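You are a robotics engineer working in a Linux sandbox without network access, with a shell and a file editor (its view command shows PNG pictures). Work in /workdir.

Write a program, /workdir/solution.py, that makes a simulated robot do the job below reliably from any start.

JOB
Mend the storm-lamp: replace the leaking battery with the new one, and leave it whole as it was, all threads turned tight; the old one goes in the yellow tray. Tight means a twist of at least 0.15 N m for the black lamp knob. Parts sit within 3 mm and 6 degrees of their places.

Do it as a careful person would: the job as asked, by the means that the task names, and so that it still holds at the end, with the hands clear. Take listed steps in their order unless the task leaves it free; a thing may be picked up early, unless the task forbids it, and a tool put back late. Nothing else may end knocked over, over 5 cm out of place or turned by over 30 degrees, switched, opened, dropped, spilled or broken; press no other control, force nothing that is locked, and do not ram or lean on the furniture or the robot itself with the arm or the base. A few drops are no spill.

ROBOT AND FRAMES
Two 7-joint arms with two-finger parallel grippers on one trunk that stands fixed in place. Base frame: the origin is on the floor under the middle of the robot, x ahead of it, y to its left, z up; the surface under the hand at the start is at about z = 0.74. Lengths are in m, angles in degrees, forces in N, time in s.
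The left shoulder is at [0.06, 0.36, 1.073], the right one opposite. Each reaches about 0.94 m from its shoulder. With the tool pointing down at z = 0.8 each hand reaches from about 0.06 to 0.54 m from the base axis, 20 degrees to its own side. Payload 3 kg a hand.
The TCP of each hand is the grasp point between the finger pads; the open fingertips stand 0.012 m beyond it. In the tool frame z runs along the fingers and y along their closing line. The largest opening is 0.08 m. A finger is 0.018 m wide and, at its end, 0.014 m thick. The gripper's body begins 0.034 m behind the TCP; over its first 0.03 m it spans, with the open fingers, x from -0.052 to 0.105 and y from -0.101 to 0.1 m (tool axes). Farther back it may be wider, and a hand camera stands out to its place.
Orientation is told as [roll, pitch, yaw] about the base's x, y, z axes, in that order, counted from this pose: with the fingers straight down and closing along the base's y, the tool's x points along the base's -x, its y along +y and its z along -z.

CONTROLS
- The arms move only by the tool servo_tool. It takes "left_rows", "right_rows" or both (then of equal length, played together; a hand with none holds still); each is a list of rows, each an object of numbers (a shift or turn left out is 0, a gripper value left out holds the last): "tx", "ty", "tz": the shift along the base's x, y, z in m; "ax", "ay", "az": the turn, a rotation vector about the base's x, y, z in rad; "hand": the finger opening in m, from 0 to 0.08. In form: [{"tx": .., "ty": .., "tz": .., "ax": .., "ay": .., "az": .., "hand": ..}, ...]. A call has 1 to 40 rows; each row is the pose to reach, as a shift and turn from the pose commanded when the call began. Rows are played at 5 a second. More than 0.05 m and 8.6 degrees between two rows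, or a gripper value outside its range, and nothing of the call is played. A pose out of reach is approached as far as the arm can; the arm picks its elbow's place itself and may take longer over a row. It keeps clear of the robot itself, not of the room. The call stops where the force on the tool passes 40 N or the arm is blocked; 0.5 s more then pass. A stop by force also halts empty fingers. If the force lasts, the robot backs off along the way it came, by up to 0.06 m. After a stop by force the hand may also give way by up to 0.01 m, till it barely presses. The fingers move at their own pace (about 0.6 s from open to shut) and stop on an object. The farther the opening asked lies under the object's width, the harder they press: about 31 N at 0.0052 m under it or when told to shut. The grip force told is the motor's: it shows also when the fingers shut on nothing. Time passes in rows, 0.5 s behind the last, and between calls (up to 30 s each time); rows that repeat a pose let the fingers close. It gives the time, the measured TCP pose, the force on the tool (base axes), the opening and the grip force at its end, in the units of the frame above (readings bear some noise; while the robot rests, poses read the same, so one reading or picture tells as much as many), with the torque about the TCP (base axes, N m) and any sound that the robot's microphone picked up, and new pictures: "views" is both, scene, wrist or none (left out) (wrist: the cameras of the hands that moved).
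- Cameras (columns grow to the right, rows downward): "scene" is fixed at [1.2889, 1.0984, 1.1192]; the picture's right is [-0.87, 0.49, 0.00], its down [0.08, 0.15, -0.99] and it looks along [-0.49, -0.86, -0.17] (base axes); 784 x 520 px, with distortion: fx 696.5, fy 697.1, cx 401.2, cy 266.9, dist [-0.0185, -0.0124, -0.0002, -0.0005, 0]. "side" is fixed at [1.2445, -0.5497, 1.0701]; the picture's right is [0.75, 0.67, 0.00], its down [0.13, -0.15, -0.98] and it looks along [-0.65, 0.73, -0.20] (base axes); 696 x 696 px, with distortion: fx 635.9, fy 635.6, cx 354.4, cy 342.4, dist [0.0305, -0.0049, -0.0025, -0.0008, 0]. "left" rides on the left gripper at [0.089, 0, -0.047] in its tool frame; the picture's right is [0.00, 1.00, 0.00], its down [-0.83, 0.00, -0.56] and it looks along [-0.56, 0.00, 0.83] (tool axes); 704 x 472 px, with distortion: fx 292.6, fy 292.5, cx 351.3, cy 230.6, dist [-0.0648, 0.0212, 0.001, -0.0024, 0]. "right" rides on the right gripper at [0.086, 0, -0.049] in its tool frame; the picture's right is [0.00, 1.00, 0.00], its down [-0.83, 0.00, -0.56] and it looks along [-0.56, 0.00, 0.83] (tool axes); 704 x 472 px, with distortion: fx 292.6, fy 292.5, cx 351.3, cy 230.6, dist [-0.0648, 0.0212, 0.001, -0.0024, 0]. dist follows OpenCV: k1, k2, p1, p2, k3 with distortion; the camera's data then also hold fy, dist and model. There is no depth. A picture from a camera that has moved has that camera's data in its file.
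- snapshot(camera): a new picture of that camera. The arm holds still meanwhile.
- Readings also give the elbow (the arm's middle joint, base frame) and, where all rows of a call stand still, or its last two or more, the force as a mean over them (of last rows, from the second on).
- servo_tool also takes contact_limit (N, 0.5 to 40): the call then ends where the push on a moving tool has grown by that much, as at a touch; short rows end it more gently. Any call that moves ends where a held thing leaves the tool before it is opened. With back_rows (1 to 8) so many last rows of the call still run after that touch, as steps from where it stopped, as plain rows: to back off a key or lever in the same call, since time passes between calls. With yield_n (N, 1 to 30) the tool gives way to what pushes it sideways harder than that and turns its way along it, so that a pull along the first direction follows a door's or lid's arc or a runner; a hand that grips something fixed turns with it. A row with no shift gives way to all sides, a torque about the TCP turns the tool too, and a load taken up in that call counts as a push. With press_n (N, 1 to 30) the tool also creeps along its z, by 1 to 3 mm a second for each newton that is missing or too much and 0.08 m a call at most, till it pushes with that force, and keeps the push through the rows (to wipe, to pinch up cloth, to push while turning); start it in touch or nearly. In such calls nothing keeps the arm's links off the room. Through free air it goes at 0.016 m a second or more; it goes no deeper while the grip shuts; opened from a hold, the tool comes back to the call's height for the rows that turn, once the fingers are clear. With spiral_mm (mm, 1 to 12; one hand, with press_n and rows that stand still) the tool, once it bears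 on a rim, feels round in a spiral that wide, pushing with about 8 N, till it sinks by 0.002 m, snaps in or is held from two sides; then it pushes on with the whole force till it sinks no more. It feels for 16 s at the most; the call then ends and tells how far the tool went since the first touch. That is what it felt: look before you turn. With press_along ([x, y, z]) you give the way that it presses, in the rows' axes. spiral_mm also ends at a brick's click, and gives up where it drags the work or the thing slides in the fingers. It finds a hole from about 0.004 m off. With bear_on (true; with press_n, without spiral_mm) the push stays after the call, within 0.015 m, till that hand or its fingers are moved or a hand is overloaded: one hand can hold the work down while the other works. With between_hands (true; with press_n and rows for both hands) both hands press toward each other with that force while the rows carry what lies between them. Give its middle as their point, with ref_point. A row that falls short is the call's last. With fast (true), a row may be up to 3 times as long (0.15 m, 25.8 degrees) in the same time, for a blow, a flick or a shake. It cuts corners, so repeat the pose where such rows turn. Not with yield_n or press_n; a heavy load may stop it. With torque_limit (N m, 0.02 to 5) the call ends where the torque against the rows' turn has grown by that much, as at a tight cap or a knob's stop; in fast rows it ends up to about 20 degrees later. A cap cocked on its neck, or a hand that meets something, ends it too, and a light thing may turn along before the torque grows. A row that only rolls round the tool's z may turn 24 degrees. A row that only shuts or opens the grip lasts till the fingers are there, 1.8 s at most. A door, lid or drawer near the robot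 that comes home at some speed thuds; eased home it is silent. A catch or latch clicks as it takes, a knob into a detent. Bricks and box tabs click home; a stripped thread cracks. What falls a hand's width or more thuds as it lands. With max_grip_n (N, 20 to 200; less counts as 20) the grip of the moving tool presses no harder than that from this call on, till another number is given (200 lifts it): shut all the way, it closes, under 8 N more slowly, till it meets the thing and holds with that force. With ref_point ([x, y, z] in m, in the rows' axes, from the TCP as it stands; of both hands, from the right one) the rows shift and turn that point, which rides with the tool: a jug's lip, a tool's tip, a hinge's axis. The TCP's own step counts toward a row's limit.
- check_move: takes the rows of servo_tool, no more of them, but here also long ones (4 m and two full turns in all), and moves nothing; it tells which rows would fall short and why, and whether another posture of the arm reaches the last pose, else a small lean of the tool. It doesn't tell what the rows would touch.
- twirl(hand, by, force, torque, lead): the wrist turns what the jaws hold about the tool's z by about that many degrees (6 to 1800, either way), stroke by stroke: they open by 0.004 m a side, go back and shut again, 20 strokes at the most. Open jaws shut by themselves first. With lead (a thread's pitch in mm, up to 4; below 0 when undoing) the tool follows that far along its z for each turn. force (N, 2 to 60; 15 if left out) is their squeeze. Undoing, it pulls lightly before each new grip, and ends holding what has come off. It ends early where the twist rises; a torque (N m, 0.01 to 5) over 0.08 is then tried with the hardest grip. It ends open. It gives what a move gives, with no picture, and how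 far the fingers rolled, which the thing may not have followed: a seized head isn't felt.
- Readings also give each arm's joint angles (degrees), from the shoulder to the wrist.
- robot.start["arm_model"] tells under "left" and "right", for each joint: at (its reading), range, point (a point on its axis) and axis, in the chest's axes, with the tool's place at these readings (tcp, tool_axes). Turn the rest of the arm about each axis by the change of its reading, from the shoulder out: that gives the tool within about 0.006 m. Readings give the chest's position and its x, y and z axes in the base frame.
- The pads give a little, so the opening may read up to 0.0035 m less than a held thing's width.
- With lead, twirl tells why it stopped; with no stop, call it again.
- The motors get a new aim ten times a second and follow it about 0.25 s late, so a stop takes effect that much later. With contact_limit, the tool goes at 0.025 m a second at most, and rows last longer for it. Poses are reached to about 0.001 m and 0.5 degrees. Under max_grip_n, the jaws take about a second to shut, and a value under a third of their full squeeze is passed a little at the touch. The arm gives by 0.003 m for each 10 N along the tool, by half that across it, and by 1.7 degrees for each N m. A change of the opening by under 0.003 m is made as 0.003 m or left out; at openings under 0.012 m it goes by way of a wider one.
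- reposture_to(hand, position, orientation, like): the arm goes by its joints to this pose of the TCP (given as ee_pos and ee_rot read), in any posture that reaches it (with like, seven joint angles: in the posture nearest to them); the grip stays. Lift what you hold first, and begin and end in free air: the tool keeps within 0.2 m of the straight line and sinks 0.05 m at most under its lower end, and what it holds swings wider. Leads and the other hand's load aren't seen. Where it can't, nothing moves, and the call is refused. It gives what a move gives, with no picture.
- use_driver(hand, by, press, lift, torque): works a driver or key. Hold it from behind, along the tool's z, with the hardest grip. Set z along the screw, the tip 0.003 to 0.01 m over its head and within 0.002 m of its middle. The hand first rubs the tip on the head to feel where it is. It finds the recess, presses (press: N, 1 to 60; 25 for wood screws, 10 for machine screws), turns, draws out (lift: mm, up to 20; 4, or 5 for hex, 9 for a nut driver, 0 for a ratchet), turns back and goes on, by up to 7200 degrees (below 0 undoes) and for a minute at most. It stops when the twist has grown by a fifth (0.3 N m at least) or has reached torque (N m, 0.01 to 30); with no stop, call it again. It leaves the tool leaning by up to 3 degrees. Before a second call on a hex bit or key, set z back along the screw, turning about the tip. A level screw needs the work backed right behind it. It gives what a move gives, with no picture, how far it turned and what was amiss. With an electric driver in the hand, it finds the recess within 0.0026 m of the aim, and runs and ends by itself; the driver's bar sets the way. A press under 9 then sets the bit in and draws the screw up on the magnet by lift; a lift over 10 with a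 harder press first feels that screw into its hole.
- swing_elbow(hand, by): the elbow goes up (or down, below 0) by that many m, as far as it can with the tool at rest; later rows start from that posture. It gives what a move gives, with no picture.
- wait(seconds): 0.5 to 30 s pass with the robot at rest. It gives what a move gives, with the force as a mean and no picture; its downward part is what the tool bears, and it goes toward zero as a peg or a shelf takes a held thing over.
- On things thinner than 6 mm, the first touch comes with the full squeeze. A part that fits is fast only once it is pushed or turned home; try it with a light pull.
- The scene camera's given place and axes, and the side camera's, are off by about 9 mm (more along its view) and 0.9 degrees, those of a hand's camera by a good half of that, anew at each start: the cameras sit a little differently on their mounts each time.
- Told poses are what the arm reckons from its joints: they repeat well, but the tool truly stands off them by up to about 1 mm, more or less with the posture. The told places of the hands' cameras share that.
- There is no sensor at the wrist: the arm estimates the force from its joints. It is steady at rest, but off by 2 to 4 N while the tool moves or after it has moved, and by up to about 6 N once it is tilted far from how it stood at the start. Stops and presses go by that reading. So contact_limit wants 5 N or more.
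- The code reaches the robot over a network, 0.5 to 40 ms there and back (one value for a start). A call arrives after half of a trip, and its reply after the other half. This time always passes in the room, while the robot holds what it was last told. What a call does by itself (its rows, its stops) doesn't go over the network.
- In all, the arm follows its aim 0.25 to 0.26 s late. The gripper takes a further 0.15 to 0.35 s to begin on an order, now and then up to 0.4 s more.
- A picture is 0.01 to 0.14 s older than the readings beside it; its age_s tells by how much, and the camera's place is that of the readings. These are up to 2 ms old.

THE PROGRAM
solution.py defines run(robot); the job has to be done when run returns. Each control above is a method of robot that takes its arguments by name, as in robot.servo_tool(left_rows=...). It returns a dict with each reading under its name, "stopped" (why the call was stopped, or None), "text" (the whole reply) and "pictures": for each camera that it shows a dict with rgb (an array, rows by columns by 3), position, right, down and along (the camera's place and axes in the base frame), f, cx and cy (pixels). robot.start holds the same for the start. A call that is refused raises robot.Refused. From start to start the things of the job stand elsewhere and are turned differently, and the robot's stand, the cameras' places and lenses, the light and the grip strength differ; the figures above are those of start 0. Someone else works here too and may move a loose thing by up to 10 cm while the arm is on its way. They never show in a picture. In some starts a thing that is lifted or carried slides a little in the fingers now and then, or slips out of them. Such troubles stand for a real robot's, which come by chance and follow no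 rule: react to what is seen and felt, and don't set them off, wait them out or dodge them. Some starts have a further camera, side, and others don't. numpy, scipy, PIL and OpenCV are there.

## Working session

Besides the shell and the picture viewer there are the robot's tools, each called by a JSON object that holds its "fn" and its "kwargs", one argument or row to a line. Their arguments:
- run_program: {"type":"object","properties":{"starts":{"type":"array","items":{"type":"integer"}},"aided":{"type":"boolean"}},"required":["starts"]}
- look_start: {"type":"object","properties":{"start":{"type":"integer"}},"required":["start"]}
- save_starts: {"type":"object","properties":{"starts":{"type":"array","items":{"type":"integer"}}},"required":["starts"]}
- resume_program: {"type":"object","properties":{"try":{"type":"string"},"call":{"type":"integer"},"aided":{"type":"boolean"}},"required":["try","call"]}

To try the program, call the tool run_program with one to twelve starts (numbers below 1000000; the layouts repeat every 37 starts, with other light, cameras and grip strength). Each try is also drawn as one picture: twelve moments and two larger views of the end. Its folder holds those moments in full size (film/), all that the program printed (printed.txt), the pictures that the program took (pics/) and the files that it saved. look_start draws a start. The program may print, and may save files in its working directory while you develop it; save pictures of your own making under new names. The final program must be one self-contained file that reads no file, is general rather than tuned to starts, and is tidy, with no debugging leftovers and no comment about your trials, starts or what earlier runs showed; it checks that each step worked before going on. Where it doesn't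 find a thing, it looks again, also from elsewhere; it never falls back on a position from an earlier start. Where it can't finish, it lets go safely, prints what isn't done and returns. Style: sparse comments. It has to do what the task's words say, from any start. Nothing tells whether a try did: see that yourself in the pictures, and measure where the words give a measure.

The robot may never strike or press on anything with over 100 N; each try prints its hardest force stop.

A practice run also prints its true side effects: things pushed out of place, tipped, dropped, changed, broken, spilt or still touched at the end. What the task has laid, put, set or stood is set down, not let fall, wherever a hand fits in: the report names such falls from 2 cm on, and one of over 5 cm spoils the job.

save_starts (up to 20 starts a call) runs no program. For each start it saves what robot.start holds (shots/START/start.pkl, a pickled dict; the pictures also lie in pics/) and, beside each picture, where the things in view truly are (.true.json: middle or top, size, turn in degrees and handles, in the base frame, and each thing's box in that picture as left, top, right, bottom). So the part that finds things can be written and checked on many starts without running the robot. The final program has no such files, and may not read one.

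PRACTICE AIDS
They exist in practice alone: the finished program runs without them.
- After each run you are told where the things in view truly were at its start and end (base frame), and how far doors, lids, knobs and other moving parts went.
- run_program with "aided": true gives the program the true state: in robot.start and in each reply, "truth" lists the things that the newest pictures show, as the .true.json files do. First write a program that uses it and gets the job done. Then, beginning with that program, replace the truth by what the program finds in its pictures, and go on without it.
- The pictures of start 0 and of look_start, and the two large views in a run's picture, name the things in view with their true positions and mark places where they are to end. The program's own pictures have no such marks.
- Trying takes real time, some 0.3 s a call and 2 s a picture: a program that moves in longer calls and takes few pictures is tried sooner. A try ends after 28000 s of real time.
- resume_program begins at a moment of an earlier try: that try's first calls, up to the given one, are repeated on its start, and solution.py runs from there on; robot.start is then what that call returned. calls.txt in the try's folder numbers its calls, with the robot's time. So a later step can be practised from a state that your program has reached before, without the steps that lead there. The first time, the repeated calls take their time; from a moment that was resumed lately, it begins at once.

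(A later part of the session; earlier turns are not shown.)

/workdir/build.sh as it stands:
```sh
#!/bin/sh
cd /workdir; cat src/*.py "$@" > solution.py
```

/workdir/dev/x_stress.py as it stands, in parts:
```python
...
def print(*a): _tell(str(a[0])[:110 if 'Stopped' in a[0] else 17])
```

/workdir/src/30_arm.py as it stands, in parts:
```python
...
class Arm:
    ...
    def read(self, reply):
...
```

```bash
cd /workdir && for r in 039_start56 039_start62 038_start159 038_start148 040_start164; do echo "-- $r"; sed -n '/== taking the knob/,/== taking the hood/p' runs/$r/log.txt | grep " lift " | sed 's/.*lift \([-0-9.]*\) (\([0-9.]*\), \([-0-9.]*\)) (\([-0-9.]*\),.*/\1:\3:\4/' | tr '\n' ' '; echo; sed -n '/== putting the knob/,$p' runs/$r/log.txt | grep -E " lift |twist|lowered" | sed 's/.*lift \([-0-9.]*\) (\([0-9.]*\), \([-0-9.]*\)) (\([-0-9.]*\),.*/\1:\3:\4/; s/.*twist \([A-Za-z]*\) idle.* z /\1 z/; s/.*lowered knob/low/; s/ F .*//' | tr '\n' ' '; echo; done
```

```text
-- 039_start56
1.00:43.0:135.0 1.77:-47.0:135.0 2.47:-136.0:135.0 3.56:134.0:135.0 3.92:45.0:135.0 4.60:-45.0:135.0 5.84:-134.0:135.0 6.32:136.0:135.0 
low [-0.   0.2  1.2] 5.50:-11.0:135.0 4.93:80.0:134.0 4.17:170.0:134.0 3.10:-99.0:134.0 2.64:-9.0:134.0 1.77:81.0:134.0 False z0.9285 0.74:166.0:134.0 False z0.9258 0.45:-108.0:133.0 True z0.928 0.13:-141.0:129.0 
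-- 039_start62
0.96:43.0:134.0 1.99:-47.0:134.0 2.15:-138.0:135.0 3.15:132.0:135.0 4.12:42.0:135.0 5.51:-48.0:135.0 6.33:-138.0:135.0 6.75:132.0:135.0 
low [-2.1  0.3 -0.6] 5.56:138.0:135.0 4.60:-131.0:135.0 4.48:-40.0:135.0 3.97:49.0:135.0 2.50:140.0:134.0 2.46:-131.0:134.0 0.66:-40.0:134.0 False z0.929 0.51:44.0:134.0 True z0.9271 0.25:22.0:133.0 
-- 038_start159
1.13:-44.0:46.0 2.06:-135.0:46.0 2.70:134.0:46.0 3.19:44.0:46.0 4.14:-46.0:46.0 5.00:-136.0:47.0 5.60:133.0:47.0 6.43:42.0:47.0 
low [-2.8  0.6  1.7] 5.81:41.0:48.0 5.33:131.0:48.0 4.12:-140.0:48.0 3.51:-50.0:48.0 2.82:40.0:48.0 2.02:129.0:48.0 1.24:-141.0:48.0 False z0.9263 0.52:-59.0:48.0 True z0.9287 0.02:-108.0:38.0 
-- 038_start148
1.36:-28.0:62.0 1.82:-118.0:62.0 2.69:152.0:62.0 3.37:63.0:62.0 4.07:-27.0:62.0 5.02:-117.0:62.0 5.90:153.0:62.0 6.25:63.0:62.0 
low [-0.3  1.7  1.3] 6.05:63.0:61.0 5.35:153.0:61.0 4.48:-116.0:60.0 3.68:-25.0:60.0 2.76:65.0:60.0 2.40:156.0:60.0 1.69:-113.0:60.0 False z0.9269 0.57:-23.0:60.0 True z0.9289 0.51:-72.0:57.0 
-- 040_start164
1.35:-51.0:44.0 2.01:-141.0:44.0 2.58:129.0:43.0 3.55:40.0:43.0 4.07:-50.0:43.0 4.94:-140.0:43.0 5.59:130.0:43.0 6.42:40.0:43.0 
low [-0.8  0.9  1.8] low [1.3 0.3 1.8] 5.93:-100.0:42.0 5.11:-10.0:42.0 4.53:81.0:42.0 3.57:171.0:42.0 3.32:-98.0:42.0 2.95:-8.0:42.0 1.46:82.0:42.0 False z0.9292 0.38:167.0:42.0 True z0.9284 0.50:132.0:41.0 
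```

```bash
cd /workdir && cat runs/03[689]_*/log.txt | grep -o "\['[^]]*'\]" | sed 's/[-0-9.]\+/N/g' | sort | uniq -c | sort -rn | cut -c1-170 | head; cat runs/03[689]_*/log.txt | grep CONTACT | awk '{print $3}' | sort | uniq -c | sort -rn | head; python - <<'E'
import re,glob
for f in sorted(glob.glob('/workdir/runs/03[689]_*/log.txt')):
    t=open(f).read()
    if 'whole' not in t: continue
    L=re.findall(r'lift ([-\d.]+) \(([\d.]+), ([-\d.]+)\) \(([-\d.]+),',t.split('== tightening')[1])
    k=[float(x[2])-float(x[3]) for x in L]; tot=270+sum((a-b+30)%360-30 for a,b in zip(k,k[1:]))
    print(f.split('/')[3][4:],round(tot),end='; ')
E
sed -i 's/(.6 if phase==.lift. else .25)/(.7 if phase=="lift" else .08)/; s/^SEED,RATE,TRIES=.*/SEED,RATE,TRIES=2,1,6/; s/p.rise\*STRESS\[.rng.\].uniform(.3,1)/min(p.rise,.11)*STRESS["rng"].uniform(.4,1)/' dev/x_stress.py; ./build.sh dev/h_log.py dev/x_stress.py
```

```text
      1 ['stopped (left hand): the held thing left the tool; the commanded pose is now the measured one']
    248 glide<feel_way<lower
      9 glide<feel_way<seize
start39 2191; start42 2195; start48 2193; start148 2201; start150 2193; start151 2196; start152 2193; start153 2201; start154 2193; start155 2201; start156 2195; start157 2193; start158 2196; start159 2209; start149 2190; start56 2194; start62 2184; 
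```

{"fn": "run_program", "kwargs": {
  "starts": [169,170,171,172,173,174,175,176],
  "aided": true
}}

```text
start 169: the program ran to its end; ended at 1380 s after 886 calls; force stops 0; side effects: none; picture: runs/041_start169/film.png
truly, at the start (base frame, m): storm lamp base middle [0.715, 0.202, 0.831], turned 123.0 degrees; new battery middle [0.824, 0.498, 0.765], turned 51.0 degrees; red lamp housing middle [0.715, 0.202, 0.816], turned 123.0 degrees; frosted lamp globe middle [0.715, 0.202, 0.845], turned 123.0 degrees; red lamp hood middle [0.715, 0.202, 0.893], turned 123.0 degrees; black lamp knob middle [0.715, 0.202, 0.923], turned 123.0 degrees; scrap top [0.827, -0.176, 0.744], turned 118.0 degrees; storm lamp leaflet middle [0.491, 0.203, 0.873], turned 94.0 degrees; small orange t-shirt middle [0.588, -0.246, 0.773], its own corners (two of the hem, then the upper outer ends) [[0.653, -0.24, 0.741], [0.605, -0.244, 0.741], [0.555, -0.146, 0.741], [0.642, -0.319, 0.741]], the middle of its top edge [0.508, -0.233, 0.742], 19% lying open
truly, at the end (base frame, m): storm lamp base middle [0.72, 0.201, 0.831], turned 123.0 degrees; new battery middle [0.708, 0.221, 0.783], turned 122.0 degrees; red lamp housing middle [0.72, 0.2, 0.816], turned 39.0 degrees; frosted lamp globe middle [0.72, 0.2, 0.845], turned 125.0 degrees; red lamp hood middle [0.72, 0.201, 0.893], turned 126.0 degrees; black lamp knob middle [0.72, 0.201, 0.923], turned -5.0 degrees; leaking battery middle [0.831, -0.172, 0.761], turned -93.0 degrees; scrap top [0.827, -0.176, 0.744], turned 118.0 degrees
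[874 1380s] The lamp is whole

start 170: the program ran to its end; ended at 1455 s after 891 calls; force stops 0; side effects: none; picture: runs/041_start170/film.png
truly, at the start (base frame, m): storm lamp base middle [0.697, 0.147, 0.831], turned 51.0 degrees; new battery middle [0.86, 0.215, 0.757], turned 178.0 degrees; red lamp housing middle [0.697, 0.147, 0.816], turned 51.0 degrees; frosted lamp globe middle [0.697, 0.147, 0.845], turned 51.0 degrees; red lamp hood middle [0.697, 0.147, 0.893], turned 51.0 degrees; black lamp knob middle [0.697, 0.147, 0.923], turned 51.0 degrees; scrap top [0.821, -0.24, 0.744], turned 103.0 degrees; storm lamp leaflet middle [0.487, 0.033, 0.873], turned 86.0 degrees; small orange t-shirt middle [0.588, -0.346, 0.773], its own corners (two of the hem, then the upper outer ends) [[0.653, -0.34, 0.741], [0.605, -0.344, 0.741], [0.555, -0.246, 0.741], [0.642, -0.419, 0.741]], the middle of its top edge [0.508, -0.333, 0.742], 19% lying open; battery board middle [0.794, 0.326, 0.744], turned 79.0 degrees; yellow tray middle [0.821, -0.24, 0.751], turned 103.0 degrees
truly, at the end (base frame, m): storm lamp base middle [0.697, 0.137, 0.831], turned 47.0 degrees; new battery middle [0.714, 0.154, 0.783], turned 47.0 degrees; red lamp housing middle [0.697, 0.136, 0.816], turned 46.0 degrees; frosted lamp globe middle [0.697, 0.136, 0.845], turned 39.0 degrees; red lamp hood middle [0.696, 0.137, 0.893], turned 45.0 degrees; black lamp knob middle [0.697, 0.137, 0.923], turned -78.0 degrees; leaking battery middle [0.819, -0.24, 0.764], turned 103.0 degrees; scrap top [0.821, -0.24, 0.744], turned 103.0 degrees
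[891 1455s] The lamp is whole

start 171: the program ran to its end; ended at 1738 s after 1071 calls; force stops 0; side effects: none; picture: runs/041_start171/film.png
truly, at the start (base frame, m): storm lamp base middle [0.634, -0.161, 0.831], turned -108.0 degrees; new battery middle [0.683, -0.419, 0.765], turned 7.0 degrees; red lamp housing middle [0.634, -0.161, 0.816], turned -108.0 degrees; frosted lamp globe middle [0.634, -0.161, 0.845], turned -108.0 degrees; red lamp hood middle [0.634, -0.161, 0.893], turned -108.0 degrees; black lamp knob middle [0.634, -0.161, 0.923], turned -108.0 degrees; scrap top [0.708, 0.197, 0.744], turned -89.0 degrees; yellow tray middle [0.708, 0.197, 0.751], turned -89.0 degrees; battery board middle [0.733, -0.376, 0.744], turned -105.0 degrees
truly, at the end (base frame, m): storm lamp base middle [0.633, -0.164, 0.831], turned -112.0 degrees; new battery middle [0.623, -0.187, 0.783], turned -112.0 degrees; red lamp housing middle [0.632, -0.164, 0.816], turned -101.0 degrees; frosted lamp globe middle [0.633, -0.164, 0.845], turned -112.0 degrees; red lamp hood middle [0.633, -0.165, 0.893], turned -109.0 degrees; black lamp knob middle [0.633, -0.164, 0.923], turned 127.0 degrees; leaking battery middle [0.708, 0.2, 0.761], turned -89.0 degrees; scrap top [0.708, 0.197, 0.744], turned -89.0 degrees
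[1071 1738s] The lamp is whole

start 172: the program ran to its end; ended at 1144 s after 735 calls; force stops 0; side effects: none; picture: runs/041_start172/film.png
truly, at the start (base frame, m): storm lamp base middle [0.771, -0.129, 0.831], turned -65.0 degrees; new battery middle [0.72, -0.296, 0.765], turned 36.0 degrees; red lamp housing middle [0.771, -0.129, 0.816], turned -65.0 degrees; frosted lamp globe middle [0.771, -0.129, 0.845], turned -65.0 degrees; red lamp hood middle [0.771, -0.129, 0.893], turned -65.0 degrees; black lamp knob middle [0.771, -0.129, 0.923], turned -65.0 degrees; scrap top [0.691, 0.196, 0.744], turned -82.0 degrees; yellow tray middle [0.691, 0.196, 0.751], turned -82.0 degrees; battery board middle [0.711, -0.334, 0.744], turned -98.0 degrees
truly, at the end (base frame, m): storm lamp base middle [0.774, -0.13, 0.831], turned -71.0 degrees; new battery middle [0.782, -0.154, 0.783], turned -71.0 degrees; red lamp housing middle [0.774, -0.131, 0.816], turned -80.0 degrees; frosted lamp globe middle [0.774, -0.132, 0.845], turned -70.0 degrees; red lamp hood middle [0.774, -0.131, 0.893], turned -78.0 degrees; black lamp knob middle [0.774, -0.13, 0.923], turned 80.0 degrees; leaking battery middle [0.692, 0.196, 0.761], turned -22.0 degrees; scrap top [0.691, 0.196, 0.744], turned -82.0 degrees
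[735 1144s] The lamp is whole

start 173: the program ran to its end; ended at 1276 s after 782 calls; force stops 0; side effects: none; picture: runs/041_start173/film.png
truly, at the start (base frame, m): storm lamp base middle [0.845, 0.21, 0.831], turned 134.0 degrees; new battery middle [0.814, 0.374, 0.765], turned -126.0 degrees; red lamp housing middle [0.845, 0.21, 0.816], turned 134.0 degrees; frosted lamp globe middle [0.845, 0.21, 0.845], turned 134.0 degrees; red lamp hood middle [0.845, 0.21, 0.893], turned 134.0 degrees; black lamp knob middle [0.845, 0.21, 0.923], turned 134.0 degrees; scrap top [0.802, -0.177, 0.744], turned 120.0 degrees; small orange t-shirt middle [0.588, -0.246, 0.773], its own corners (two of the hem, then the upper outer ends) [[0.653, -0.24, 0.741], [0.605, -0.244, 0.741], [0.555, -0.146, 0.741], [0.642, -0.319, 0.741]], the middle of its top edge [0.508, -0.233, 0.742], 19% lying open; storm lamp leaflet middle [0.564, 0.138, 0.873], turned 98.0 degrees
truly, at the end (base frame, m): storm lamp base middle [0.845, 0.21, 0.831], turned 132.0 degrees; new battery middle [0.829, 0.228, 0.783], turned 131.0 degrees; red lamp housing middle [0.845, 0.21, 0.816], turned 134.0 degrees; frosted lamp globe middle [0.845, 0.21, 0.845], turned -108.0 degrees; red lamp hood middle [0.845, 0.21, 0.893], turned 127.0 degrees; black lamp knob middle [0.845, 0.21, 0.923], turned 64.0 degrees; leaking battery middle [0.802, -0.176, 0.761], turned -1.0 degrees; scrap top [0.802, -0.177, 0.744], turned 120.0 degrees
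[782 1276s] The lamp is whole

start 174: the program ran to its end; ended at 970 s after 558 calls; force stops 0; side effects: none; picture: runs/041_start174/film.png
truly, at the start (base frame, m): storm lamp base middle [0.761, 0.007, 0.831], turned 122.0 degrees; new battery middle [0.871, 0.284, 0.757], turned -99.0 degrees; red lamp housing middle [0.761, 0.007, 0.816], turned 122.0 degrees; frosted lamp globe middle [0.761, 0.007, 0.845], turned 122.0 degrees; red lamp hood middle [0.761, 0.007, 0.893], turned 122.0 degrees; black lamp knob middle [0.761, 0.007, 0.923], turned 122.0 degrees; scrap top [0.836, -0.196, 0.744], turned 57.0 degrees; storm lamp leaflet middle [0.507, 0.183, 0.873], turned 83.0 degrees; small orange t-shirt middle [0.588, -0.296, 0.773], its own corners (two of the hem, then the upper outer ends) [[0.653, -0.29, 0.741], [0.605, -0.294, 0.741], [0.555, -0.196, 0.741], [0.642, -0.369, 0.741]], the middle of its top edge [0.508, -0.283, 0.742], 19% lying open
truly, at the end (base frame, m): storm lamp base middle [0.76, 0.005, 0.831], turned 123.0 degrees; new battery middle [0.659, -0.098, 0.757], turned 89.0 degrees; red lamp housing middle [0.461, -0.12, 0.79], turned -100.0 degrees; frosted lamp globe middle [0.7, 0.443, 0.777], turned -152.0 degrees; red lamp hood middle [0.72, 0.3, 0.757], turned 121.0 degrees; black lamp knob middle [0.721, 0.179, 0.752], turned 34.0 degrees; leaking battery middle [0.836, -0.197, 0.761], turned -93.0 degrees; scrap top [0.836, -0.196, 0.744], turned 57.0 degrees
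[558 970s] Stopped because the new battery slipped out of the fingers. Not done: putting the new battery in, turning the

start 175: the program ran to its end; ended at 1803 s after 1036 calls; force stops 2, the hardest at 40 N; side effects: none; picture: runs/041_start175/film.png
truly, at the start (base frame, m): storm lamp base middle [0.773, 0.043, 0.831], turned 72.0 degrees; new battery middle [0.853, 0.296, 0.757], turned -4.0 degrees; red lamp housing middle [0.773, 0.043, 0.816], turned 72.0 degrees; frosted lamp globe middle [0.773, 0.043, 0.845], turned 72.0 degrees; red lamp hood middle [0.773, 0.043, 0.893], turned 72.0 degrees; black lamp knob middle [0.773, 0.043, 0.923], turned 72.0 degrees; scrap top [0.882, -0.197, 0.744], turned 91.0 degrees; storm lamp leaflet middle [0.532, 0.136, 0.873], turned 86.0 degrees; small orange t-shirt middle [0.638, -0.296, 0.773], its own corners (two of the hem, then the upper outer ends) [[0.703, -0.29, 0.741], [0.655, -0.294, 0.741], [0.605, -0.196, 0.741], [0.692, -0.369, 0.741]], the middle of its top edge [0.558, -0.283, 0.742], 19% lying open
truly, at the end (base frame, m): storm lamp base middle [0.776, 0.042, 0.831], turned 74.0 degrees; new battery middle [0.783, 0.064, 0.783], turned 74.0 degrees; red lamp housing middle [0.777, 0.042, 0.816], turned 68.0 degrees; frosted lamp globe middle [0.777, 0.043, 0.845], turned -26.0 degrees; red lamp hood middle [0.706, -0.086, 0.757], turned -121.0 degrees; black lamp knob middle [0.74, 0.202, 0.752], turned -163.0 degrees; leaking battery middle [0.885, -0.198, 0.761], turned 30.0 degrees; scrap top [0.882, -0.197, 0.744], turned 91.0 degrees
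[1036 1803s] Stopped because the hood could not be gripped. Not done: putting the hood back, putting the knob back, tighten

start 176: the program ran to its end; ended at 1275 s after 782 calls; force stops 0; side effects: none; picture: runs/041_start176/film.png
truly, at the start (base frame, m): storm lamp base middle [0.715, -0.117, 0.831], turned -60.0 degrees; new battery middle [0.833, -0.376, 0.757], turned -158.0 degrees; red lamp housing middle [0.715, -0.117, 0.816], turned -60.0 degrees; frosted lamp globe middle [0.715, -0.117, 0.845], turned -60.0 degrees; red lamp hood middle [0.715, -0.117, 0.893], turned -60.0 degrees; black lamp knob middle [0.715, -0.117, 0.923], turned -60.0 degrees; scrap top [0.698, 0.224, 0.744], turned -74.0 degrees; yellow tray middle [0.698, 0.224, 0.751], turned -74.0 degrees; battery board middle [0.694, -0.345, 0.744], turned -105.0 degrees
truly, at the end (base frame, m): storm lamp base middle [0.716, -0.116, 0.831], turned -60.0 degrees; new battery middle [0.728, -0.137, 0.783], turned -59.0 degrees; red lamp housing middle [0.716, -0.117, 0.816], turned -51.0 degrees; frosted lamp globe middle [0.715, -0.117, 0.845], turned -48.0 degrees; red lamp hood middle [0.716, -0.117, 0.893], turned -14.0 degrees; black lamp knob middle [0.716, -0.116, 0.923], turned 146.0 degrees; leaking battery middle [0.699, 0.223, 0.761], turned -74.0 degrees; scrap top [0.698, 0.224, 0.744], turned -74.0 degrees
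[782 1275s] The lamp is whole
```

```bash
cd /workdir && ls && ls runs 2>/dev/null | tail -20; wc -l src/*.py; cat build.sh; cat dev/ev.sh
```

```text
__pycache__
build.sh
dev
log.txt
pics
runs
shots
solution.py
src
start0
038_start159
039_start149
039_start56
039_start62
040_start161
040_start162
040_start163
040_start164
040_start165
040_start166
040_start167
040_start168
041_start169
041_start170
041_start171
041_start172
041_start173
041_start174
041_start175
041_start176
  138 src/10_geometry.py
  217 src/20_model.py
  360 src/30_arm.py
  244 src/40_vision.py
  259 src/50_scene.py
  587 src/60_job.py
 1805 total
#!/bin/sh
cd /workdir; cat src/*.py "$@" > solution.py
#!/bin/sh
# ev.sh run...: the notable events of runs
for r in "$@"; do echo "-- $r"; grep -E "drop |TROUBLE|fallen|Stopped|LEANT|REFUSED|Error|whole" /workdir/runs/$r/log.txt | grep -v "slipped out\|^    " | sed 's/TROUBLE [^:]*:/!!/; s/  */ /g; s/cpu [0-9]*//; s/ [0-9]*s\]/]/; s/yaw [-0-9]* //' | cut -c1-130; done
```

```bash
cd /workdir && cat src/10_geometry.py src/20_model.py src/30_arm.py
```

```text
"""Mend the storm-lamp: strip it, swap the battery, rebuild it and tighten the knob."""
import itertools
from collections import namedtuple
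from contextlib import suppress
from functools import partial

import cv2
import numpy as np
from scipy import ndimage
from scipy.spatial import ConvexHull
from scipy.spatial.transform import Rotation

TABLE = 0.74
UP = np.array([0.0, 0.0, 1.0])
DOWN = np.diag([-1.0, 1.0, -1.0])


class Trouble(Exception):
    """A step could not be done. If a thing is given, it has to be found and stood somewhere else first."""

    def __init__(self, text, body=None):
        super().__init__(text)
        self.body = body


# ---------------------------------------------------------------- geometry

def rot(axis, degrees):
    angle = np.radians(np.asarray(degrees, float))
    i, j = {"x": (1, 2), "y": (2, 0), "z": (0, 1)}[axis]
    R = np.zeros(angle.shape + (3, 3))
    R[..., 3 - i - j, 3 - i - j] = 1
    R[..., i, i] = R[..., j, j] = np.cos(angle)
    R[..., j, i] = np.sin(angle)
    R[..., i, j] = -np.sin(angle)
    return R


def rotvec(R):
    return Rotation.from_matrix(R).as_rotvec()


def rotmat(vector):
    return Rotation.from_rotvec(vector).as_matrix()


def pose(position=(0, 0, 0), R=None):
    T = np.eye(4)
    T[:3, 3] = position
    if R is not None:
        T[:3, :3] = R
    return T


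def inverse(T):
    return np.linalg.inv(T)


def apply(T, points):
    return points @ T[:3, :3].T + T[:3, 3]


def shifted(T, by):
    return pose(T[:3, 3] + by, T[:3, :3])


def raised(T, by):
    return shifted(T, by * UP)


def turned(T, degrees):
    return pose(T[:3, 3], rot("z", degrees) @ T[:3, :3])


def upright(x, y, yaw=0.0, z=TABLE):
    return pose((x, y, z), rot("z", yaw))


def tool(yaw, lean=0.0):
    """Tool orientation; with a positive lean the camera is on the hand's upper side."""
    return rot("z", yaw) @ rot("y", lean) @ DOWN


def heading(T):
    return np.degrees(np.arctan2(-T[0, 1], T[1, 1]))


def lean_of(T):
    return np.degrees(np.arctan2(T[2, 0], -T[2, 2]))


def tilt(T):
    return np.degrees(np.arccos(np.clip(T[2, 2], -1, 1)))


def wrap(degrees):
    return (degrees + 180) % 360 - 180


def norm(v):
    return np.sqrt(np.sum(np.square(v), -1))


def unit(v):
    return v / np.maximum(norm(v), 1e-12)[..., None]


def apart(A, B):
    return norm(A[:3, 3] - B[:3, 3])


def askew(A, B):
    return np.degrees(norm(rotvec(A[:3, :3].T @ B[:3, :3])))


def between(A, B, step, degrees, turn=None):
    """Poses from A (left out) to B; turn chooses the way round about the vertical."""
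    if turn is None:
        turn = wrap(heading(B) - heading(A))
    swing = rotvec(rot("z", -turn) @ B[:3, :3] @ A[:3, :3].T)
    count = int(np.ceil(max(apart(A, B) / step, (abs(turn) + np.degrees(norm(swing))) / degrees, 1e-9)))
    return [pose(A[:3, 3] + t * (B[:3, 3] - A[:3, 3]), rot("z", t * turn) @ rotmat(t * swing) @ A[:3, :3])
            for t in np.arange(1, count + 1) / count]


def circle(count):
    angle = np.arange(count) * 2 * np.pi / count
    return np.stack([np.cos(angle), np.sin(angle), 0 * angle], -1)


def level_grid(low, high, cell, z):
    xs, ys = (np.arange(a, b + cell / 2, cell) for a, b in zip(low, high))
    return np.stack(np.meshgrid(xs, ys, [z], indexing="ij"), -1)[:, :, 0]


def extrude(across, along):
    return np.hypot(np.maximum(across, 0), np.maximum(along, 0)) + np.minimum(np.maximum(across, along), 0)


# ---------------------------------------------------------------- the things on the table
# Each shape has its origin in the middle of its foot.

def block(half_x, half_y, low, high, x=0.0, y=0.0):
    return np.array([(x + i * half_x, y + j * half_y, z) for z in (low, high)
                     for i, j in ((1, 1), (-1, 1), (-1, -1), (1, -1))])


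def loop(corners):
    return list(zip(corners, np.roll(corners, -1, 0)))


class Shape:
    """Convex pieces, which hide and obstruct, and the rims, walls and straight edges that a camera sees.

    marks: the heights of its plainest level edges. core: the radius within which edges have another colour.
    spots: where it is printed red. falls: how it may be turned after a fall.
    """

    def __init__(self, colour, profile=(), rims=(), pieces=(), edges=(), marks=(), core=0.0, spots=(), falls=()):
        self.colour, self.core = colour, core
        self.rims, self.edges, self.marks, self.spots = rims, edges, marks, spots
        self.drums = [(max(r0, r1), z0, z1) for (r0, z0), (r1, z1) in zip(profile, profile[1:]) if z1 > z0]
        self.walls = [(a, b) for a, b in zip(profile, profile[1:]) if abs(b[0] - a[0]) < 0.3 * (b[1] - a[1])]
        self.boxes = [(p.min(0), p.max(0)) for p in pieces]
        cones = [np.vstack([circle(24) * r0 + z0 * UP, circle(24) * r1 + z1 * UP])
                 for (r0, z0), (r1, z1) in zip(profile, profile[1:]) if z1 > z0]
        self.planes = [np.unique(ConvexHull(p).equations.round(6), axis=0) for p in cones + list(pieces)]
        skin = [circle(int(5 + 240 * r * k)) * r * k + z * UP for r, low, high in self.drums for k in (1, 0.5)
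                for z in np.linspace(low, high, 2 + int((high - low) / 0.04))[:1 if k < 1 else None]]
        skin += [np.array(list(itertools.product(*np.linspace(low, high, 3).T))) for low, high in self.boxes]
        self.skin = np.vstack(skin)
        self.corners = np.vstack(cones + list(pieces))
        self.radius, self.height = norm(self.skin[:, :2]).max(), self.skin[:, 2].max()
        self.rests = [self.lying(R) for R in (np.eye(3), *falls)]

    def lying(self, R):
        """The pose in which it lies on z = 0, turned by R."""
        return pose(-np.min(self.corners @ R[2]) * UP, R)

    def half_turn(self, axis):
        """A turn by 180 degrees about its middle."""
        middle = pose(self.height / 2 * UP)
        return middle @ pose(R=rot(axis, 180)) @ inverse(middle)

    def distance(self, p):
        found = [extrude(np.hypot(p[..., 0], p[..., 1]) - r, abs(p[..., 2] - (low + high) / 2) - (high - low) / 2)
                 for r, low, high in self.drums]
        for low, high in self.boxes:
            out = np.abs(p - (low + high) / 2) - (high - low) / 2
            found.append(extrude(extrude(out[..., 0], out[..., 1]), out[..., 2]))
        return np.min(found, 0)

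    def outline(self, eye, spacing):
        """Points on the edges as seen from the eye, each with its direction and a point inside the edge."""
        found = []
        for r, z in self.rims:
            ring = circle(int(np.clip(2 * np.pi * r / spacing, 10, 90)))
            found.append((ring * r + z * UP, np.cross(UP, ring), 0 * ring + z * UP))
        lines = [(a, b, inner) for inner, edges in self.edges for a, b in edges]
        for (r0, z0), (r1, z1) in self.walls:
            graze = (r0 + (r1 - r0) * (eye[2] - z0) / (z1 - z0)) / (norm(eye[:2]) + 1e-9)
            for side in (1, -1) if abs(graze) < 0.8 else ():
                out = rot("z", np.degrees(np.arctan2(eye[1], eye[0]) + side * np.arccos(graze)))[:, 0]
                lines.append((r0 * out + z0 * UP, r1 * out + z1 * UP, (z0 + z1) / 2 * UP))
        for a, b, inner in lines:
            seen = norm(np.cross(b - a, unit(eye - (a + b) / 2)))
            if seen > 0.25 * norm(b - a):
                count = int(np.clip(seen / spacing, 1, 30))
                points = a + (0.08 + 0.84 * (np.arange(count)[:, None] + 0.5) / count) * (b - a)
                found.append((points, 0 * points + unit(b - a), 0 * points + inner))
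        return [np.vstack(column) for column in zip(*found)]

    def level_edges(self, rest, spacing):
        """Points and directions of the edges to look for from above when it lies so, and the level of each."""
        eye = apply(inverse(rest), 10 * UP)
        points, along, _ = self.outline(eye, spacing)
        along, levels = along @ rest[:3, :3].T, apply(rest, points)[:, 2]
        if tilt(rest) < 1:
            keep = np.isclose(points[:, 2:], self.marks).any(1)
        else:
            keep = ~np.any([blocked(planes, points, eye, -0.0004) for planes in self.planes], 0)
            levels = np.round(levels / 0.006) * 0.006
        keep &= abs(along[:, 2]) < 0.5
        return apply(rest, points[keep]), along[keep], levels[keep].round(4)


class Leaflet(Shape):
    HALF_WIDTH = 0.21
    SECTION = np.array([(-0.0965, 0), (0.0965, 0), (0.056, 0.265)])
    RED_PRINT = [(-0.154, 0.04), (0.054, 0.04), (0.13, 0.04), (0.184, 0.04), (-0.051, 0.018), (-0.154, 0.097),
                 (0.054, 0.097), (0.157, 0.097), (0.054, 0.19), (0.157, 0.175)]

    def __init__(self):
        corners = np.array([(x, y, z) for x in (self.HALF_WIDTH, -self.HALF_WIDTH) for y, z in self.SECTION])
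        face = corners[[0, 2, 5, 3]]
        foot, slope = self.SECTION[0], unit(self.SECTION[2] - self.SECTION[0])
        disc = np.array([(0.157 + x, *(foot + (0.065 + y) * slope)) for x, y, _ in 0.047 * circle(16)])
        super().__init__(None, pieces=[corners], edges=[(face.mean(0), loop(face)), (disc.mean(0), loop(disc))],
                         marks=(0, 0.265), spots=[(x, *(foot + up * slope)) for x, up in self.RED_PRINT])

    def distance(self, p):
        edges, inside = [], True
        for a, b in loop(self.SECTION):
            e, d = b - a, p[..., 1:] - a
            edges.append(norm(d - np.clip(d @ e / (e @ e), 0, 1)[..., None] * e))
            inside = inside & (e[0] * d[..., 1] > e[1] * d[..., 0])
        return extrude(np.where(inside, -1, 1) * np.min(edges, 0), abs(p[..., 0]) - self.HALF_WIDTH)


def box_shape(colour, half_x, half_y, height, falls=()):
    c = block(half_x, half_y, 0, height)
    return Shape(colour, pieces=[c], edges=[(c.mean(0), loop(c[:4]) + loop(c[4:]) + list(zip(c[:4], c[4:])))],
                 marks=(height,), falls=falls)


def tray_shape(half_x, half_y, height, corner):
    walls = [block(0.002, half_y, 0, height, x=side * (half_x - 0.002)) for side in (1, -1)]
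    walls += [block(half_x, 0.002, 0, height, y=side * (half_y - 0.002)) for side in (1, -1)]
    edges = [(c.mean(0), [(a + corner * unit(b - a), b - corner * unit(b - a)) for a, b in loop(c)])
             for c in np.split(block(half_x, half_y, 0, height), 2)]
    return Shape("yellow", pieces=walls + [block(half_x, half_y, 0, TRAY_FLOOR)], edges=edges, marks=(height,))


ROD_TOP, PITCH, THREAD = 0.182, 0.001, 0.006
TRAY_FLOOR = 0.004
SHAPES = {
    "base": Shape("dark", [(0.0587, 0), (0.0587, 0.018), (0.054, 0.026), (0.003, 0.026), (0.003, ROD_TOP)],
                  rims=[(0.0587, 0.001), (0.0587, 0.018), (0.0472, 0.033), (0.003, ROD_TOP)], marks=(0.018,), core=0.005),
    "pocket": box_shape("dark", 0.015, 0.022, 0.008),
    "housing": Shape("red", [(0.055, 0), (0.0547, 0.0372), (0.051, 0.0415), (0.012, 0.0415), (0.012, 0.1)],
                     rims=[(0.055, 0), (0.0547, 0.0372), (0.0254, 0.0415), (0.012, 0.1), (0.0036, 0.1)],
                     marks=(0.0372,), core=0.027, falls=rot("y", [90, 124])),
    "globe": Shape(None, [(0.029, 0), (0.029, 0.075)],
                   rims=[(0.029, 0), (0.0275, 0), (0.029, 0.075), (0.0275, 0.075)], marks=(0, 0.075),
                   falls=rot("y", [90])),
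    "hood": Shape("red", [(0.025, 0), (0.025, 0.007), (0.047, 0.007), (0.047, 0.0093), (0.0149, 0.02), (0.0149, 0.0346)],
                  rims=[(0.047, 0.0093), (0.0149, 0.0346), (0.0034, 0.0346)], marks=(0.0093,), core=0.005,
                  falls=rot("y", [142, 180])),
    "knob": Shape("dark", [(0.009, 0), (0.009, 0.0125), (0.0138, 0.0125), (0.0138, 0.0224), (0.004, 0.025)],
                  rims=[(0.009, 0), (0.0138, 0.0125), (0.0138, 0.0224)], marks=(0.0125, 0.0224),
                  falls=rot("y", [69, 90, 180])),
    "old battery": box_shape(None, 0.013, 0.02, 0.034, (rot("x", 90), rot("y", 90))),
    "new battery": box_shape("blue", 0.013, 0.02, 0.034, (rot("x", 90), rot("y", 90))),
    "board": box_shape("wood", 0.06, 0.04, 0.008),
    "tray": tray_shape(0.058, 0.0435, 0.022, 0.008),
    "leaflet": Leaflet(),
}
# Where each part sits in the whole lamp, from the foot of the base.
SEATS = {"housing": pose(0.026 * UP), "globe": pose(0.068 * UP), "hood": pose(0.136 * UP), "knob": pose(0.171 * UP)}
POCKET = pose((0.024, 0, 0.026))


class Body:
    def __init__(self, name, T):
        self.name, self.pose, self.shape = name, T, SHAPES[name]

    @property
    def xy(self):
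        return self.pose[:2, 3].copy()

    @property
    def foot(self):
        return apply(self.pose, self.shape.corners)[:, 2].min()

    def local(self, points):
        return (points - self.pose[:3, 3]) @ self.pose[:3, :3]

    def distance(self, points):
        return self.shape.distance(self.local(points))


def blocked(planes, points, eye, margin):
    """Which points a convex piece, grown by the margin, hides from the eye."""
    at = points @ planes[:, :3].T + planes[:, 3] - margin
    rate = (eye - points) @ planes[:, :3].T
    t = -at / np.where(abs(rate) < 1e-12, 1e-12, rate)
    return np.where(rate < 0, t, 0).max(-1, initial=0) < np.where(rate >= 0, t, 1).min(-1, initial=1)


class World:
    """The known things, and maps of the table: each cell's bare room, and its distance from the edge and from heaps."""
    LOW, HIGH, CELL = np.array([0.2, -0.8]), np.array([1.1, 0.8]), 0.01

    def __init__(self):
        self.bodies = {}
        self.floor = TABLE + 0.29
        self.room = self.inland = self.heaps = None

    def others(self, *names):
        return [body for body in self.bodies.values() if body.name not in names]

    def distance(self, points, skip=()):
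        """Distance from the points to the nearest obstacle that is not named in skip."""
        found = [body.distance(points) for body in self.others(*skip)]
        found.append(np.full(points.shape[:-1], 1.0) if "table" in skip else points[..., 2] - self.floor)
        if self.heaps is not None:
            cells = np.moveaxis(points - np.r_[self.LOW, TABLE], -1, 0) / self.CELL
            found.append(ndimage.map_coordinates(self.heaps, cells, order=1, cval=1.0))
        return np.min(found, 0)

    def free_spots(self, body, reserved=()):
        """Bare places for a thing, each with a cost for a tight fit, for a near edge and for lying in reserved space."""
        spots = level_grid(self.LOW, self.HIGH, self.CELL, TABLE)[::2, ::2].reshape(-1, 3)
        room = np.min([self.room[::2, ::2].ravel()]
                      + [self.distance(spots + z * UP, ("table", body.name)) for z in (0.004, body.shape.height)], 0)
        room -= body.shape.radius if tilt(body.pose) < 45 else norm(body.shape.corners).max()
        cost = np.exp(-room / 0.02) + np.exp(-self.inland[::2, ::2].ravel() / 0.07)
        spots, cost = spots[room > 0.012], cost[room > 0.012]
        if len(reserved):
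            cost += 1.5 * np.any(body.shape.distance(reserved[:, :3] - spots[:, None]) < reserved[:, 3], -1)
        return spots, cost

    def shun(self, point):
        """Put nothing down near this point any more."""
        self.room[norm(level_grid(self.LOW, self.HIGH, self.CELL, TABLE)[..., :2] - point) < 0.04] = 0
< truncated lines 356-428 >
...axes(1, 2) @ J + 1e-6 * np.eye(6), miss[..., None]))[..., 0]
        return q, norm(miss) < 0.002

    @staticmethod
    def slack(q):
        return np.minimum(q - LIMITS[:, 0], LIMITS[:, 1] - q).min(-1)

    def spheres(self, q):
        F, elbow, wrist, _ = self.chain(q)
        links = zip((self.shoulder, elbow, wrist, wrist), F[2:6], LINK_SPHERES)
        centres = [np.expand_dims(origin, -2) + (s[:, :3] * self.mirror) @ R.swapaxes(-1, -2) for origin, R, s in links]
        return np.concatenate(centres, -2), np.concatenate(LINK_SPHERES)[:, 3]


class Arm:
    LEAST_GAP = 0.004

    def __init__(self, robot, side, world):
        self.robot, self.side, self.world = robot, side, world
        self.kin = Kinematics(side, robot.start["chest position"])
        self.outward = 1 if side == "left" else -1
        self.home = pose((self.kin.shoulder * [1, 1, 0] + rot("z", REST_ANGLE * self.outward) @ (0.35, 0, 1.22)), tool(0))
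        self.ease = min(self.kin.solve(self.home), key=lambda q: abs(q[2]) + abs(q[4]))
        self.mount, self.doubt = np.eye(4), 0.006
        self.held, self.grip, self.in_hand, self.held_width = None, None, None, 0.0
        self.touching = False
        self.read(robot.start)

    def read(self, reply):
        R = Rotation.from_euler("xyz", reply[self.side + "_ee_rot"], degrees=True).as_matrix() @ DOWN
        self.pose = pose(reply[self.side + "_ee_pos"], R)
        self.q = np.array(reply[self.side + "_joint angles"], float)
        self.opening = reply[self.side + "_opening"]
        self.force = np.array(reply[self.side + "_force"])
        self.torque = np.array(reply[self.side + "_wrist_torque"])
        if self.held:
            self.held.pose = self.pose @ self.in_hand
            if self.opening < 0.55 * self.held_width or "left the tool" in (reply["stopped"] or ""):
                body, self.held = self.held, None
                body.pose = upright(*body.xy, heading(body.pose))
                raise Trouble(f"the {body.name} slipped out of the fingers", body)
        return reply["stopped"]

    # ---- clearance

    def hand_spheres(self, opening=None, load=True):
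        half = (self.opening if opening is None else opening) / 2
        fingers = [(0, side * (half + y), z, r) for side in (1, -1)
                   for y, z, r in ((0.007, 0.002, 0.011), (0.012, -0.018, 0.016))]
        spheres = np.vstack([HAND_SPHERES, fingers])
        if self.held and load:
            skin = apply(self.in_hand, self.held.shape.skin)
            spheres = np.vstack([spheres, np.column_stack([skin, np.full(len(skin), 0.003)])])
        return spheres

    def distance(self, points, skip=()):
        """Distance to the things, and to the room that the other arm takes up at rest."""
        out, aside, z = np.moveaxis((points * self.kin.mirror - self.kin.shoulder * [1, -1, 0] * self.kin.mirror)
                                    @ rot("z", REST_ANGLE), -1, 0)
        other = extrude(-aside - 0.13, np.minimum(out - 0.13, np.maximum(out - 0.47, 1.17 - z)))
        return np.minimum(other, self.world.distance(points, (*skip, self.held.name) if self.held else skip))

    def hand_gap(self, T, skip=(), opening=None):
        """The hand's clearance at T; at work, with things to skip, it need only stay off the table."""
        spheres = self.hand_spheres(opening, load=not skip)
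        centres = apply(T, spheres[:, :3])
        if np.min(centres[:, 2] - spheres[:, 3]) < TABLE + 0.002:
            return 0.0
        return np.min(self.distance(centres, skip) - spheres[:, 3])

    def link_gap(self, q):
        centres, radii = self.kin.spheres(q)
        return np.min(self.distance(centres) - radii, -1) - 0.005

    def risk(self, q, hand_gap, least=LEAST_GAP):
        """How poor postures q are: near things, near a joint's limit or with a low elbow."""
        gap = np.minimum(self.link_gap(q), hand_gap)
        slack = self.kin.slack(q)
        cost = (np.exp(-np.maximum(gap, -0.05) / 0.012) + 0.6 * np.exp(-np.maximum(slack, 0) / 7)
                + 6 * np.maximum(1.3 - self.kin.chain(q)[1][..., 2], 0) ** 2)
        return np.where((gap > least) & (slack > 4), cost, np.inf)

    def rate(self, line, skip=(), opening=None, step=5.0):
        """The postures at line[0], and for each its worst risk as the servo runs along the line."""
        start = q = self.kin.solve(line[0], step)
        if not len(q) or not len(self.kin.solve(line[-1], step)) or self.hand_gap(line[-1], skip, opening) < self.LEAST_GAP:
            return q[:0], np.zeros(0)
        worst = self.risk(q, self.hand_gap(line[0], opening=opening))
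        for A, B in zip(line, line[1:]):
            for T in between(A, B, 0.05, 30):
                fine = np.isfinite(worst)
                start, q, worst = start[fine], q[fine], worst[fine]
                if len(q):
                    q, reached = self.kin.follow(q, T)
                    worst = np.maximum(worst, np.where(reached, self.risk(q, self.hand_gap(T, skip, opening)), np.inf))
        fine = np.isfinite(worst)
        return start[fine], worst[fine]

    def cost(self, line, skip=(), opening=None):
        return self.rate(line, skip, opening, 10.0)[1].min(initial=np.inf)

    # ---- moves through free air

    def corridors(self, goal):
        """Candidate tool paths to the goal, the plainest first."""
        start, shortest = self.pose, wrap(heading(goal) - heading(self.pose))
        top = max(start[2, 3], goal[2, 3])
        across = unit(np.cross(UP, goal[:3, 3] - start[:3, 3] + 1e-6))
        detours = itertools.product((0, 0.03, 0.07, 0.12, 0.18, 0.25, 0.32), (0, 0.05, 0.12), (0, 0.12, -0.12))
        for extra, rise, pull, swerve in sorted((0.3 * (d[0] + 1.5 * d[1] + abs(d[2])), *d) for d in detours):
            if rise and top + rise > 1.25:
                continue
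            a, b = (shifted(T, (top + rise - T[2, 3]) * UP + swerve * across
                            + pull * unit((self.kin.shoulder - T[:3, 3]) * [1, 1, 0])) for T in (start, goal))
            for turn in (turn for turn in shortest + np.array([0, 360, -360]) if abs(turn) < 420):
                yield between(start, a, 0.035, 12) + between(a, b, 0.035, 12, turn) + between(b, goal, 0.035, 12), extra

    def thread(self, path, ends, end_risk, least):
        """The cheapest run of postures along a tool path that ends in one of the given postures."""
        gaps = []
        for T in path[:-1]:
            gaps.append(self.hand_gap(T))
            if gaps[-1] <= least:
                return np.inf, None
        layers, total, worst = [(self.q[None], None)], np.zeros(1), np.zeros(1)
        for i, T in enumerate(path):
            last = i == len(path) - 1
            q = ends if last else self.kin.solve(T)
            if not len(q):
                return np.inf, None
            risk = end_risk if last else self.risk(q, gaps[i], least)
            before = layers[-1][0]
            jump = (np.abs(q[:, None] - before) * [0.15, 1, 0.15, 1, 0.7, 1, 1]).max(-1)
            jump += 200 * norm(self.kin.chain(q)[1][:, None] - self.kin.chain(before)[1])
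            cost = total + np.where(jump < 45, (jump / 60) ** 2, np.inf)
            link = cost.argmin(1)
            total, worst = cost.min(1) + risk * (12 if last else 1), np.maximum(worst[link], risk)
            if not np.isfinite(total).any():
                return np.inf, None
            layers.append((q, link))
        index = total.argmin()
        score, postures = worst[index], []
        for q, link in layers[:0:-1]:
            postures.insert(0, q[index])
            index = link[index]
        return score, postures

    def swing(self, goal):
        """For a straight move of the joints: its clearance, and whether the tool keeps near a straight way too."""
        t = np.linspace(0, 1, 3 + int(np.abs(goal - self.q).max() / 2))[:, None]
        q = self.q + t * (goal - self.q)
        F, _, _, tcp = self.kin.chain(q)
        spheres = self.hand_spheres()
        centres = tcp[:, None] + spheres[:, :3] @ F[6].swapaxes(1, 2)
        sway = norm(F[6][:, 2] - (F[6][0, 2] + t * (F[6][-1, 2] - F[6][0, 2]))).max()
        stray = norm(tcp - (tcp[0] + t * (tcp[-1] - tcp[0]))).max()
        return (min(np.min(self.distance(centres) - spheres[:, 3]), self.link_gap(q).min()),
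                stray < 0.04 and (sway < 0.1 or not self.held))

    def unwind(self):
        """Leave a posture from which no corridor leads on, by the joints alone, for a plain one high up."""
        places = (self.home[:3, 3], np.r_[self.pose[:2, 3], 1.1], (0.6, 0.1 * self.outward, 1.15))
        goals = np.vstack([self.kin.solve(pose(p, tool(yaw)), 30) for p in places for yaw in range(0, 360, 60)])
        goals = goals[self.risk(goals, 1.0) < 0.3]
        goal = max(goals, key=lambda q: min(self.swing(q)[0], 0.03) - 1e-5 * norm(q - self.q))
        if self.swing(goal)[0] > self.LEAST_GAP:
            for q in np.linspace(self.q, goal, 2 + int(np.abs(goal - self.q).max() / 25))[1:]:
                F, _, _, tcp = self.kin.chain(q)
                self.reposture(pose(tcp, F[6]), q)

    def route(self, goal, ends, end_risk):
        """The best run of poses and postures to the goal with their clearances, if there is one."""
        gap_now = min(self.hand_gap(self.pose), self.link_gap(self.q))
        good = max(end_risk.min(), np.exp(-max(gap_now, 0) / 0.012)) + 0.12
        best, route = np.inf, None
        for tried, (path, extra) in enumerate(self.corridors(goal)):
            score, postures = self.thread(path, ends, end_risk, min(self.LEAST_GAP, gap_now - 0.003))
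            if score + extra < best:
                gaps = [min(self.hand_gap(T), self.link_gap(q)) for T, q in zip(path, postures)]
                best, route = score + extra, (path, postures, [gap_now] + gaps)
            if best < good + extra + 0.005 * tried:
                break
        return route

    def travel(self, line, skip=(), opening=None):
        """Go to line[0], in a posture from which the servo can run along the rest of the line."""
        ends, end_risk = self.rate(line, skip, opening)
        if not len(ends):
            raise Trouble(f"the {self.side} arm can't reach {line[-1][:3, 3].round(2)}")
        route = self.route(line[0], ends, end_risk)
        if route is None:
            self.unwind()
            route = self.route(line[0], ends, end_risk)
        if route is None:
            raise Trouble(f"the {self.side} arm finds no clear way to {line[0][:3, 3].round(2)}")
        path, postures, gaps = route
        done = 0
        while done < len(path):
            for reach in range(len(path), done, -1):
                gap, straight = self.swing(postures[reach - 1])
                if straight and gap > min(0.035, min(gaps[done:reach + 1]) - 0.004):
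                    break
            self.reposture(path[reach - 1], postures[reach - 1])
            done = reach

    def reposture(self, T, q):
        angles = Rotation.from_matrix(T[:3, :3] @ DOWN).as_euler("xyz", degrees=True)
        try:
            stopped = self.read(self.robot.reposture_to(hand=self.side, position=T[:3, 3].tolist(),
                                                        orientation=angles.tolist(), like=q.tolist()))
        except self.robot.Refused:
            stopped = self.glide(T)
        if apart(self.pose, T) > 0.012:
            raise Trouble(f"the {self.side} arm was held up on its way ({stopped})")

    def rest(self):
        if apart(self.pose, self.home) > 0.02:
            self.travel([self.home])
        if np.abs(self.q - self.ease).max() > 20:
            self.reposture(self.home, self.ease)

    def eased(self, T):
        """T, or T leaning away from the shoulder if the arm is much more at ease so."""
        axis = unit(np.cross(T[:3, 3] - self.kin.shoulder, UP))
        options = {lean: pose(T[:3, 3], rotmat(np.radians(lean) * axis) @ T[:3, :3]) for lean in (0, 8, 16, 30)}
        return options[min(options, key=lambda lean: lean / 50 + self.cost([options[lean]]))]

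    # ---- straight moves

    def servo(self, rows, **options):
        try:
            return self.read(self.robot.servo_tool(**{self.side + "_rows": rows}, **options))
        except self.robot.Refused as refusal:
            raise Trouble(f"a move was refused ({refusal})") from refusal

    def glide(self, target, step=0.025, **options):
        rows = [np.r_[T[:3, 3] - self.pose[:3, 3], rotvec(T[:3, :3] @ self.pose[:3, :3].T)]
                for T in between(self.pose, target, max(step, apart(self.pose, target) / 39), 8)]
        return self.servo([dict(zip(("tx", "ty", "tz", "ax", "ay", "az"), row.tolist())) for row in rows], **options)

    def feel_way(self, target, step=0.005, limit=8):
        """Go straight to the target unless something is in the way; tell whether it got there."""
        for _ in range(3):
            start, way, before = self.pose, unit(target[:3, 3] - self.pose[:3, 3]), self.force
            stopped = self.glide(target, step, contact_limit=limit)
            self.touching = bool(stopped) and (before - self.force) @ way > limit / 2
            if self.touching or apart(self.pose, target) < 0.002 or apart(start, self.pose) < 0.001:
                break
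        return apart(self.pose, target) < 0.002

    def rise_to(self, z):
        if self.pose[2, 3] < z - 0.002:
            self.feel_way(raised(self.pose, z - self.pose[2, 3]), limit=12)

    def roll(self, degrees, step=20, **options):
        """Turn about the vertical; tell why it stopped, if it did."""
        step = step if abs(lean_of(self.pose)) < 3 else min(step, 8)
        calls = int(np.ceil(abs(degrees) / min(170, 38 * step)))
        for _ in range(calls):
            angles = np.linspace(0, degrees / calls, 1 + int(np.ceil(abs(degrees) / calls / step)))[1:].tolist()
            stopped = self.servo([{"az": a * np.pi / 180} for a in angles], **options)
            if stopped:
                return stopped
        return None

    def set_fingers(self, opening, **options):
        self.servo([{"hand": float(np.clip(opening, 0, 0.08))}] * 2, **options)

    def grasp(self, width, force=200):
        """Shut the fingers; tell whether they hold something of that width."""
        self.held_width = width
        self.set_fingers(0, max_grip_n=force)
        return abs(self.opening - width) < 0.004

    def hold(self, body, grip):
        self.held, self.grip, self.in_hand = body, grip, inverse(grip.pose)

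    def release(self):
        self.held = None
        self.set_fingers(self.opening + FINGER_ROOM)

    def back_off(self):
        """Open the empty hand and raise it over the things on the table."""
        self.set_fingers(max(self.opening, self.held_width + FINGER_ROOM))
        self.rise_to(TABLE + ROD_TOP + 0.03)

    def look(self):
        return View(self.robot.snapshot(camera=self.side)["pictures"][self.side], self)
```

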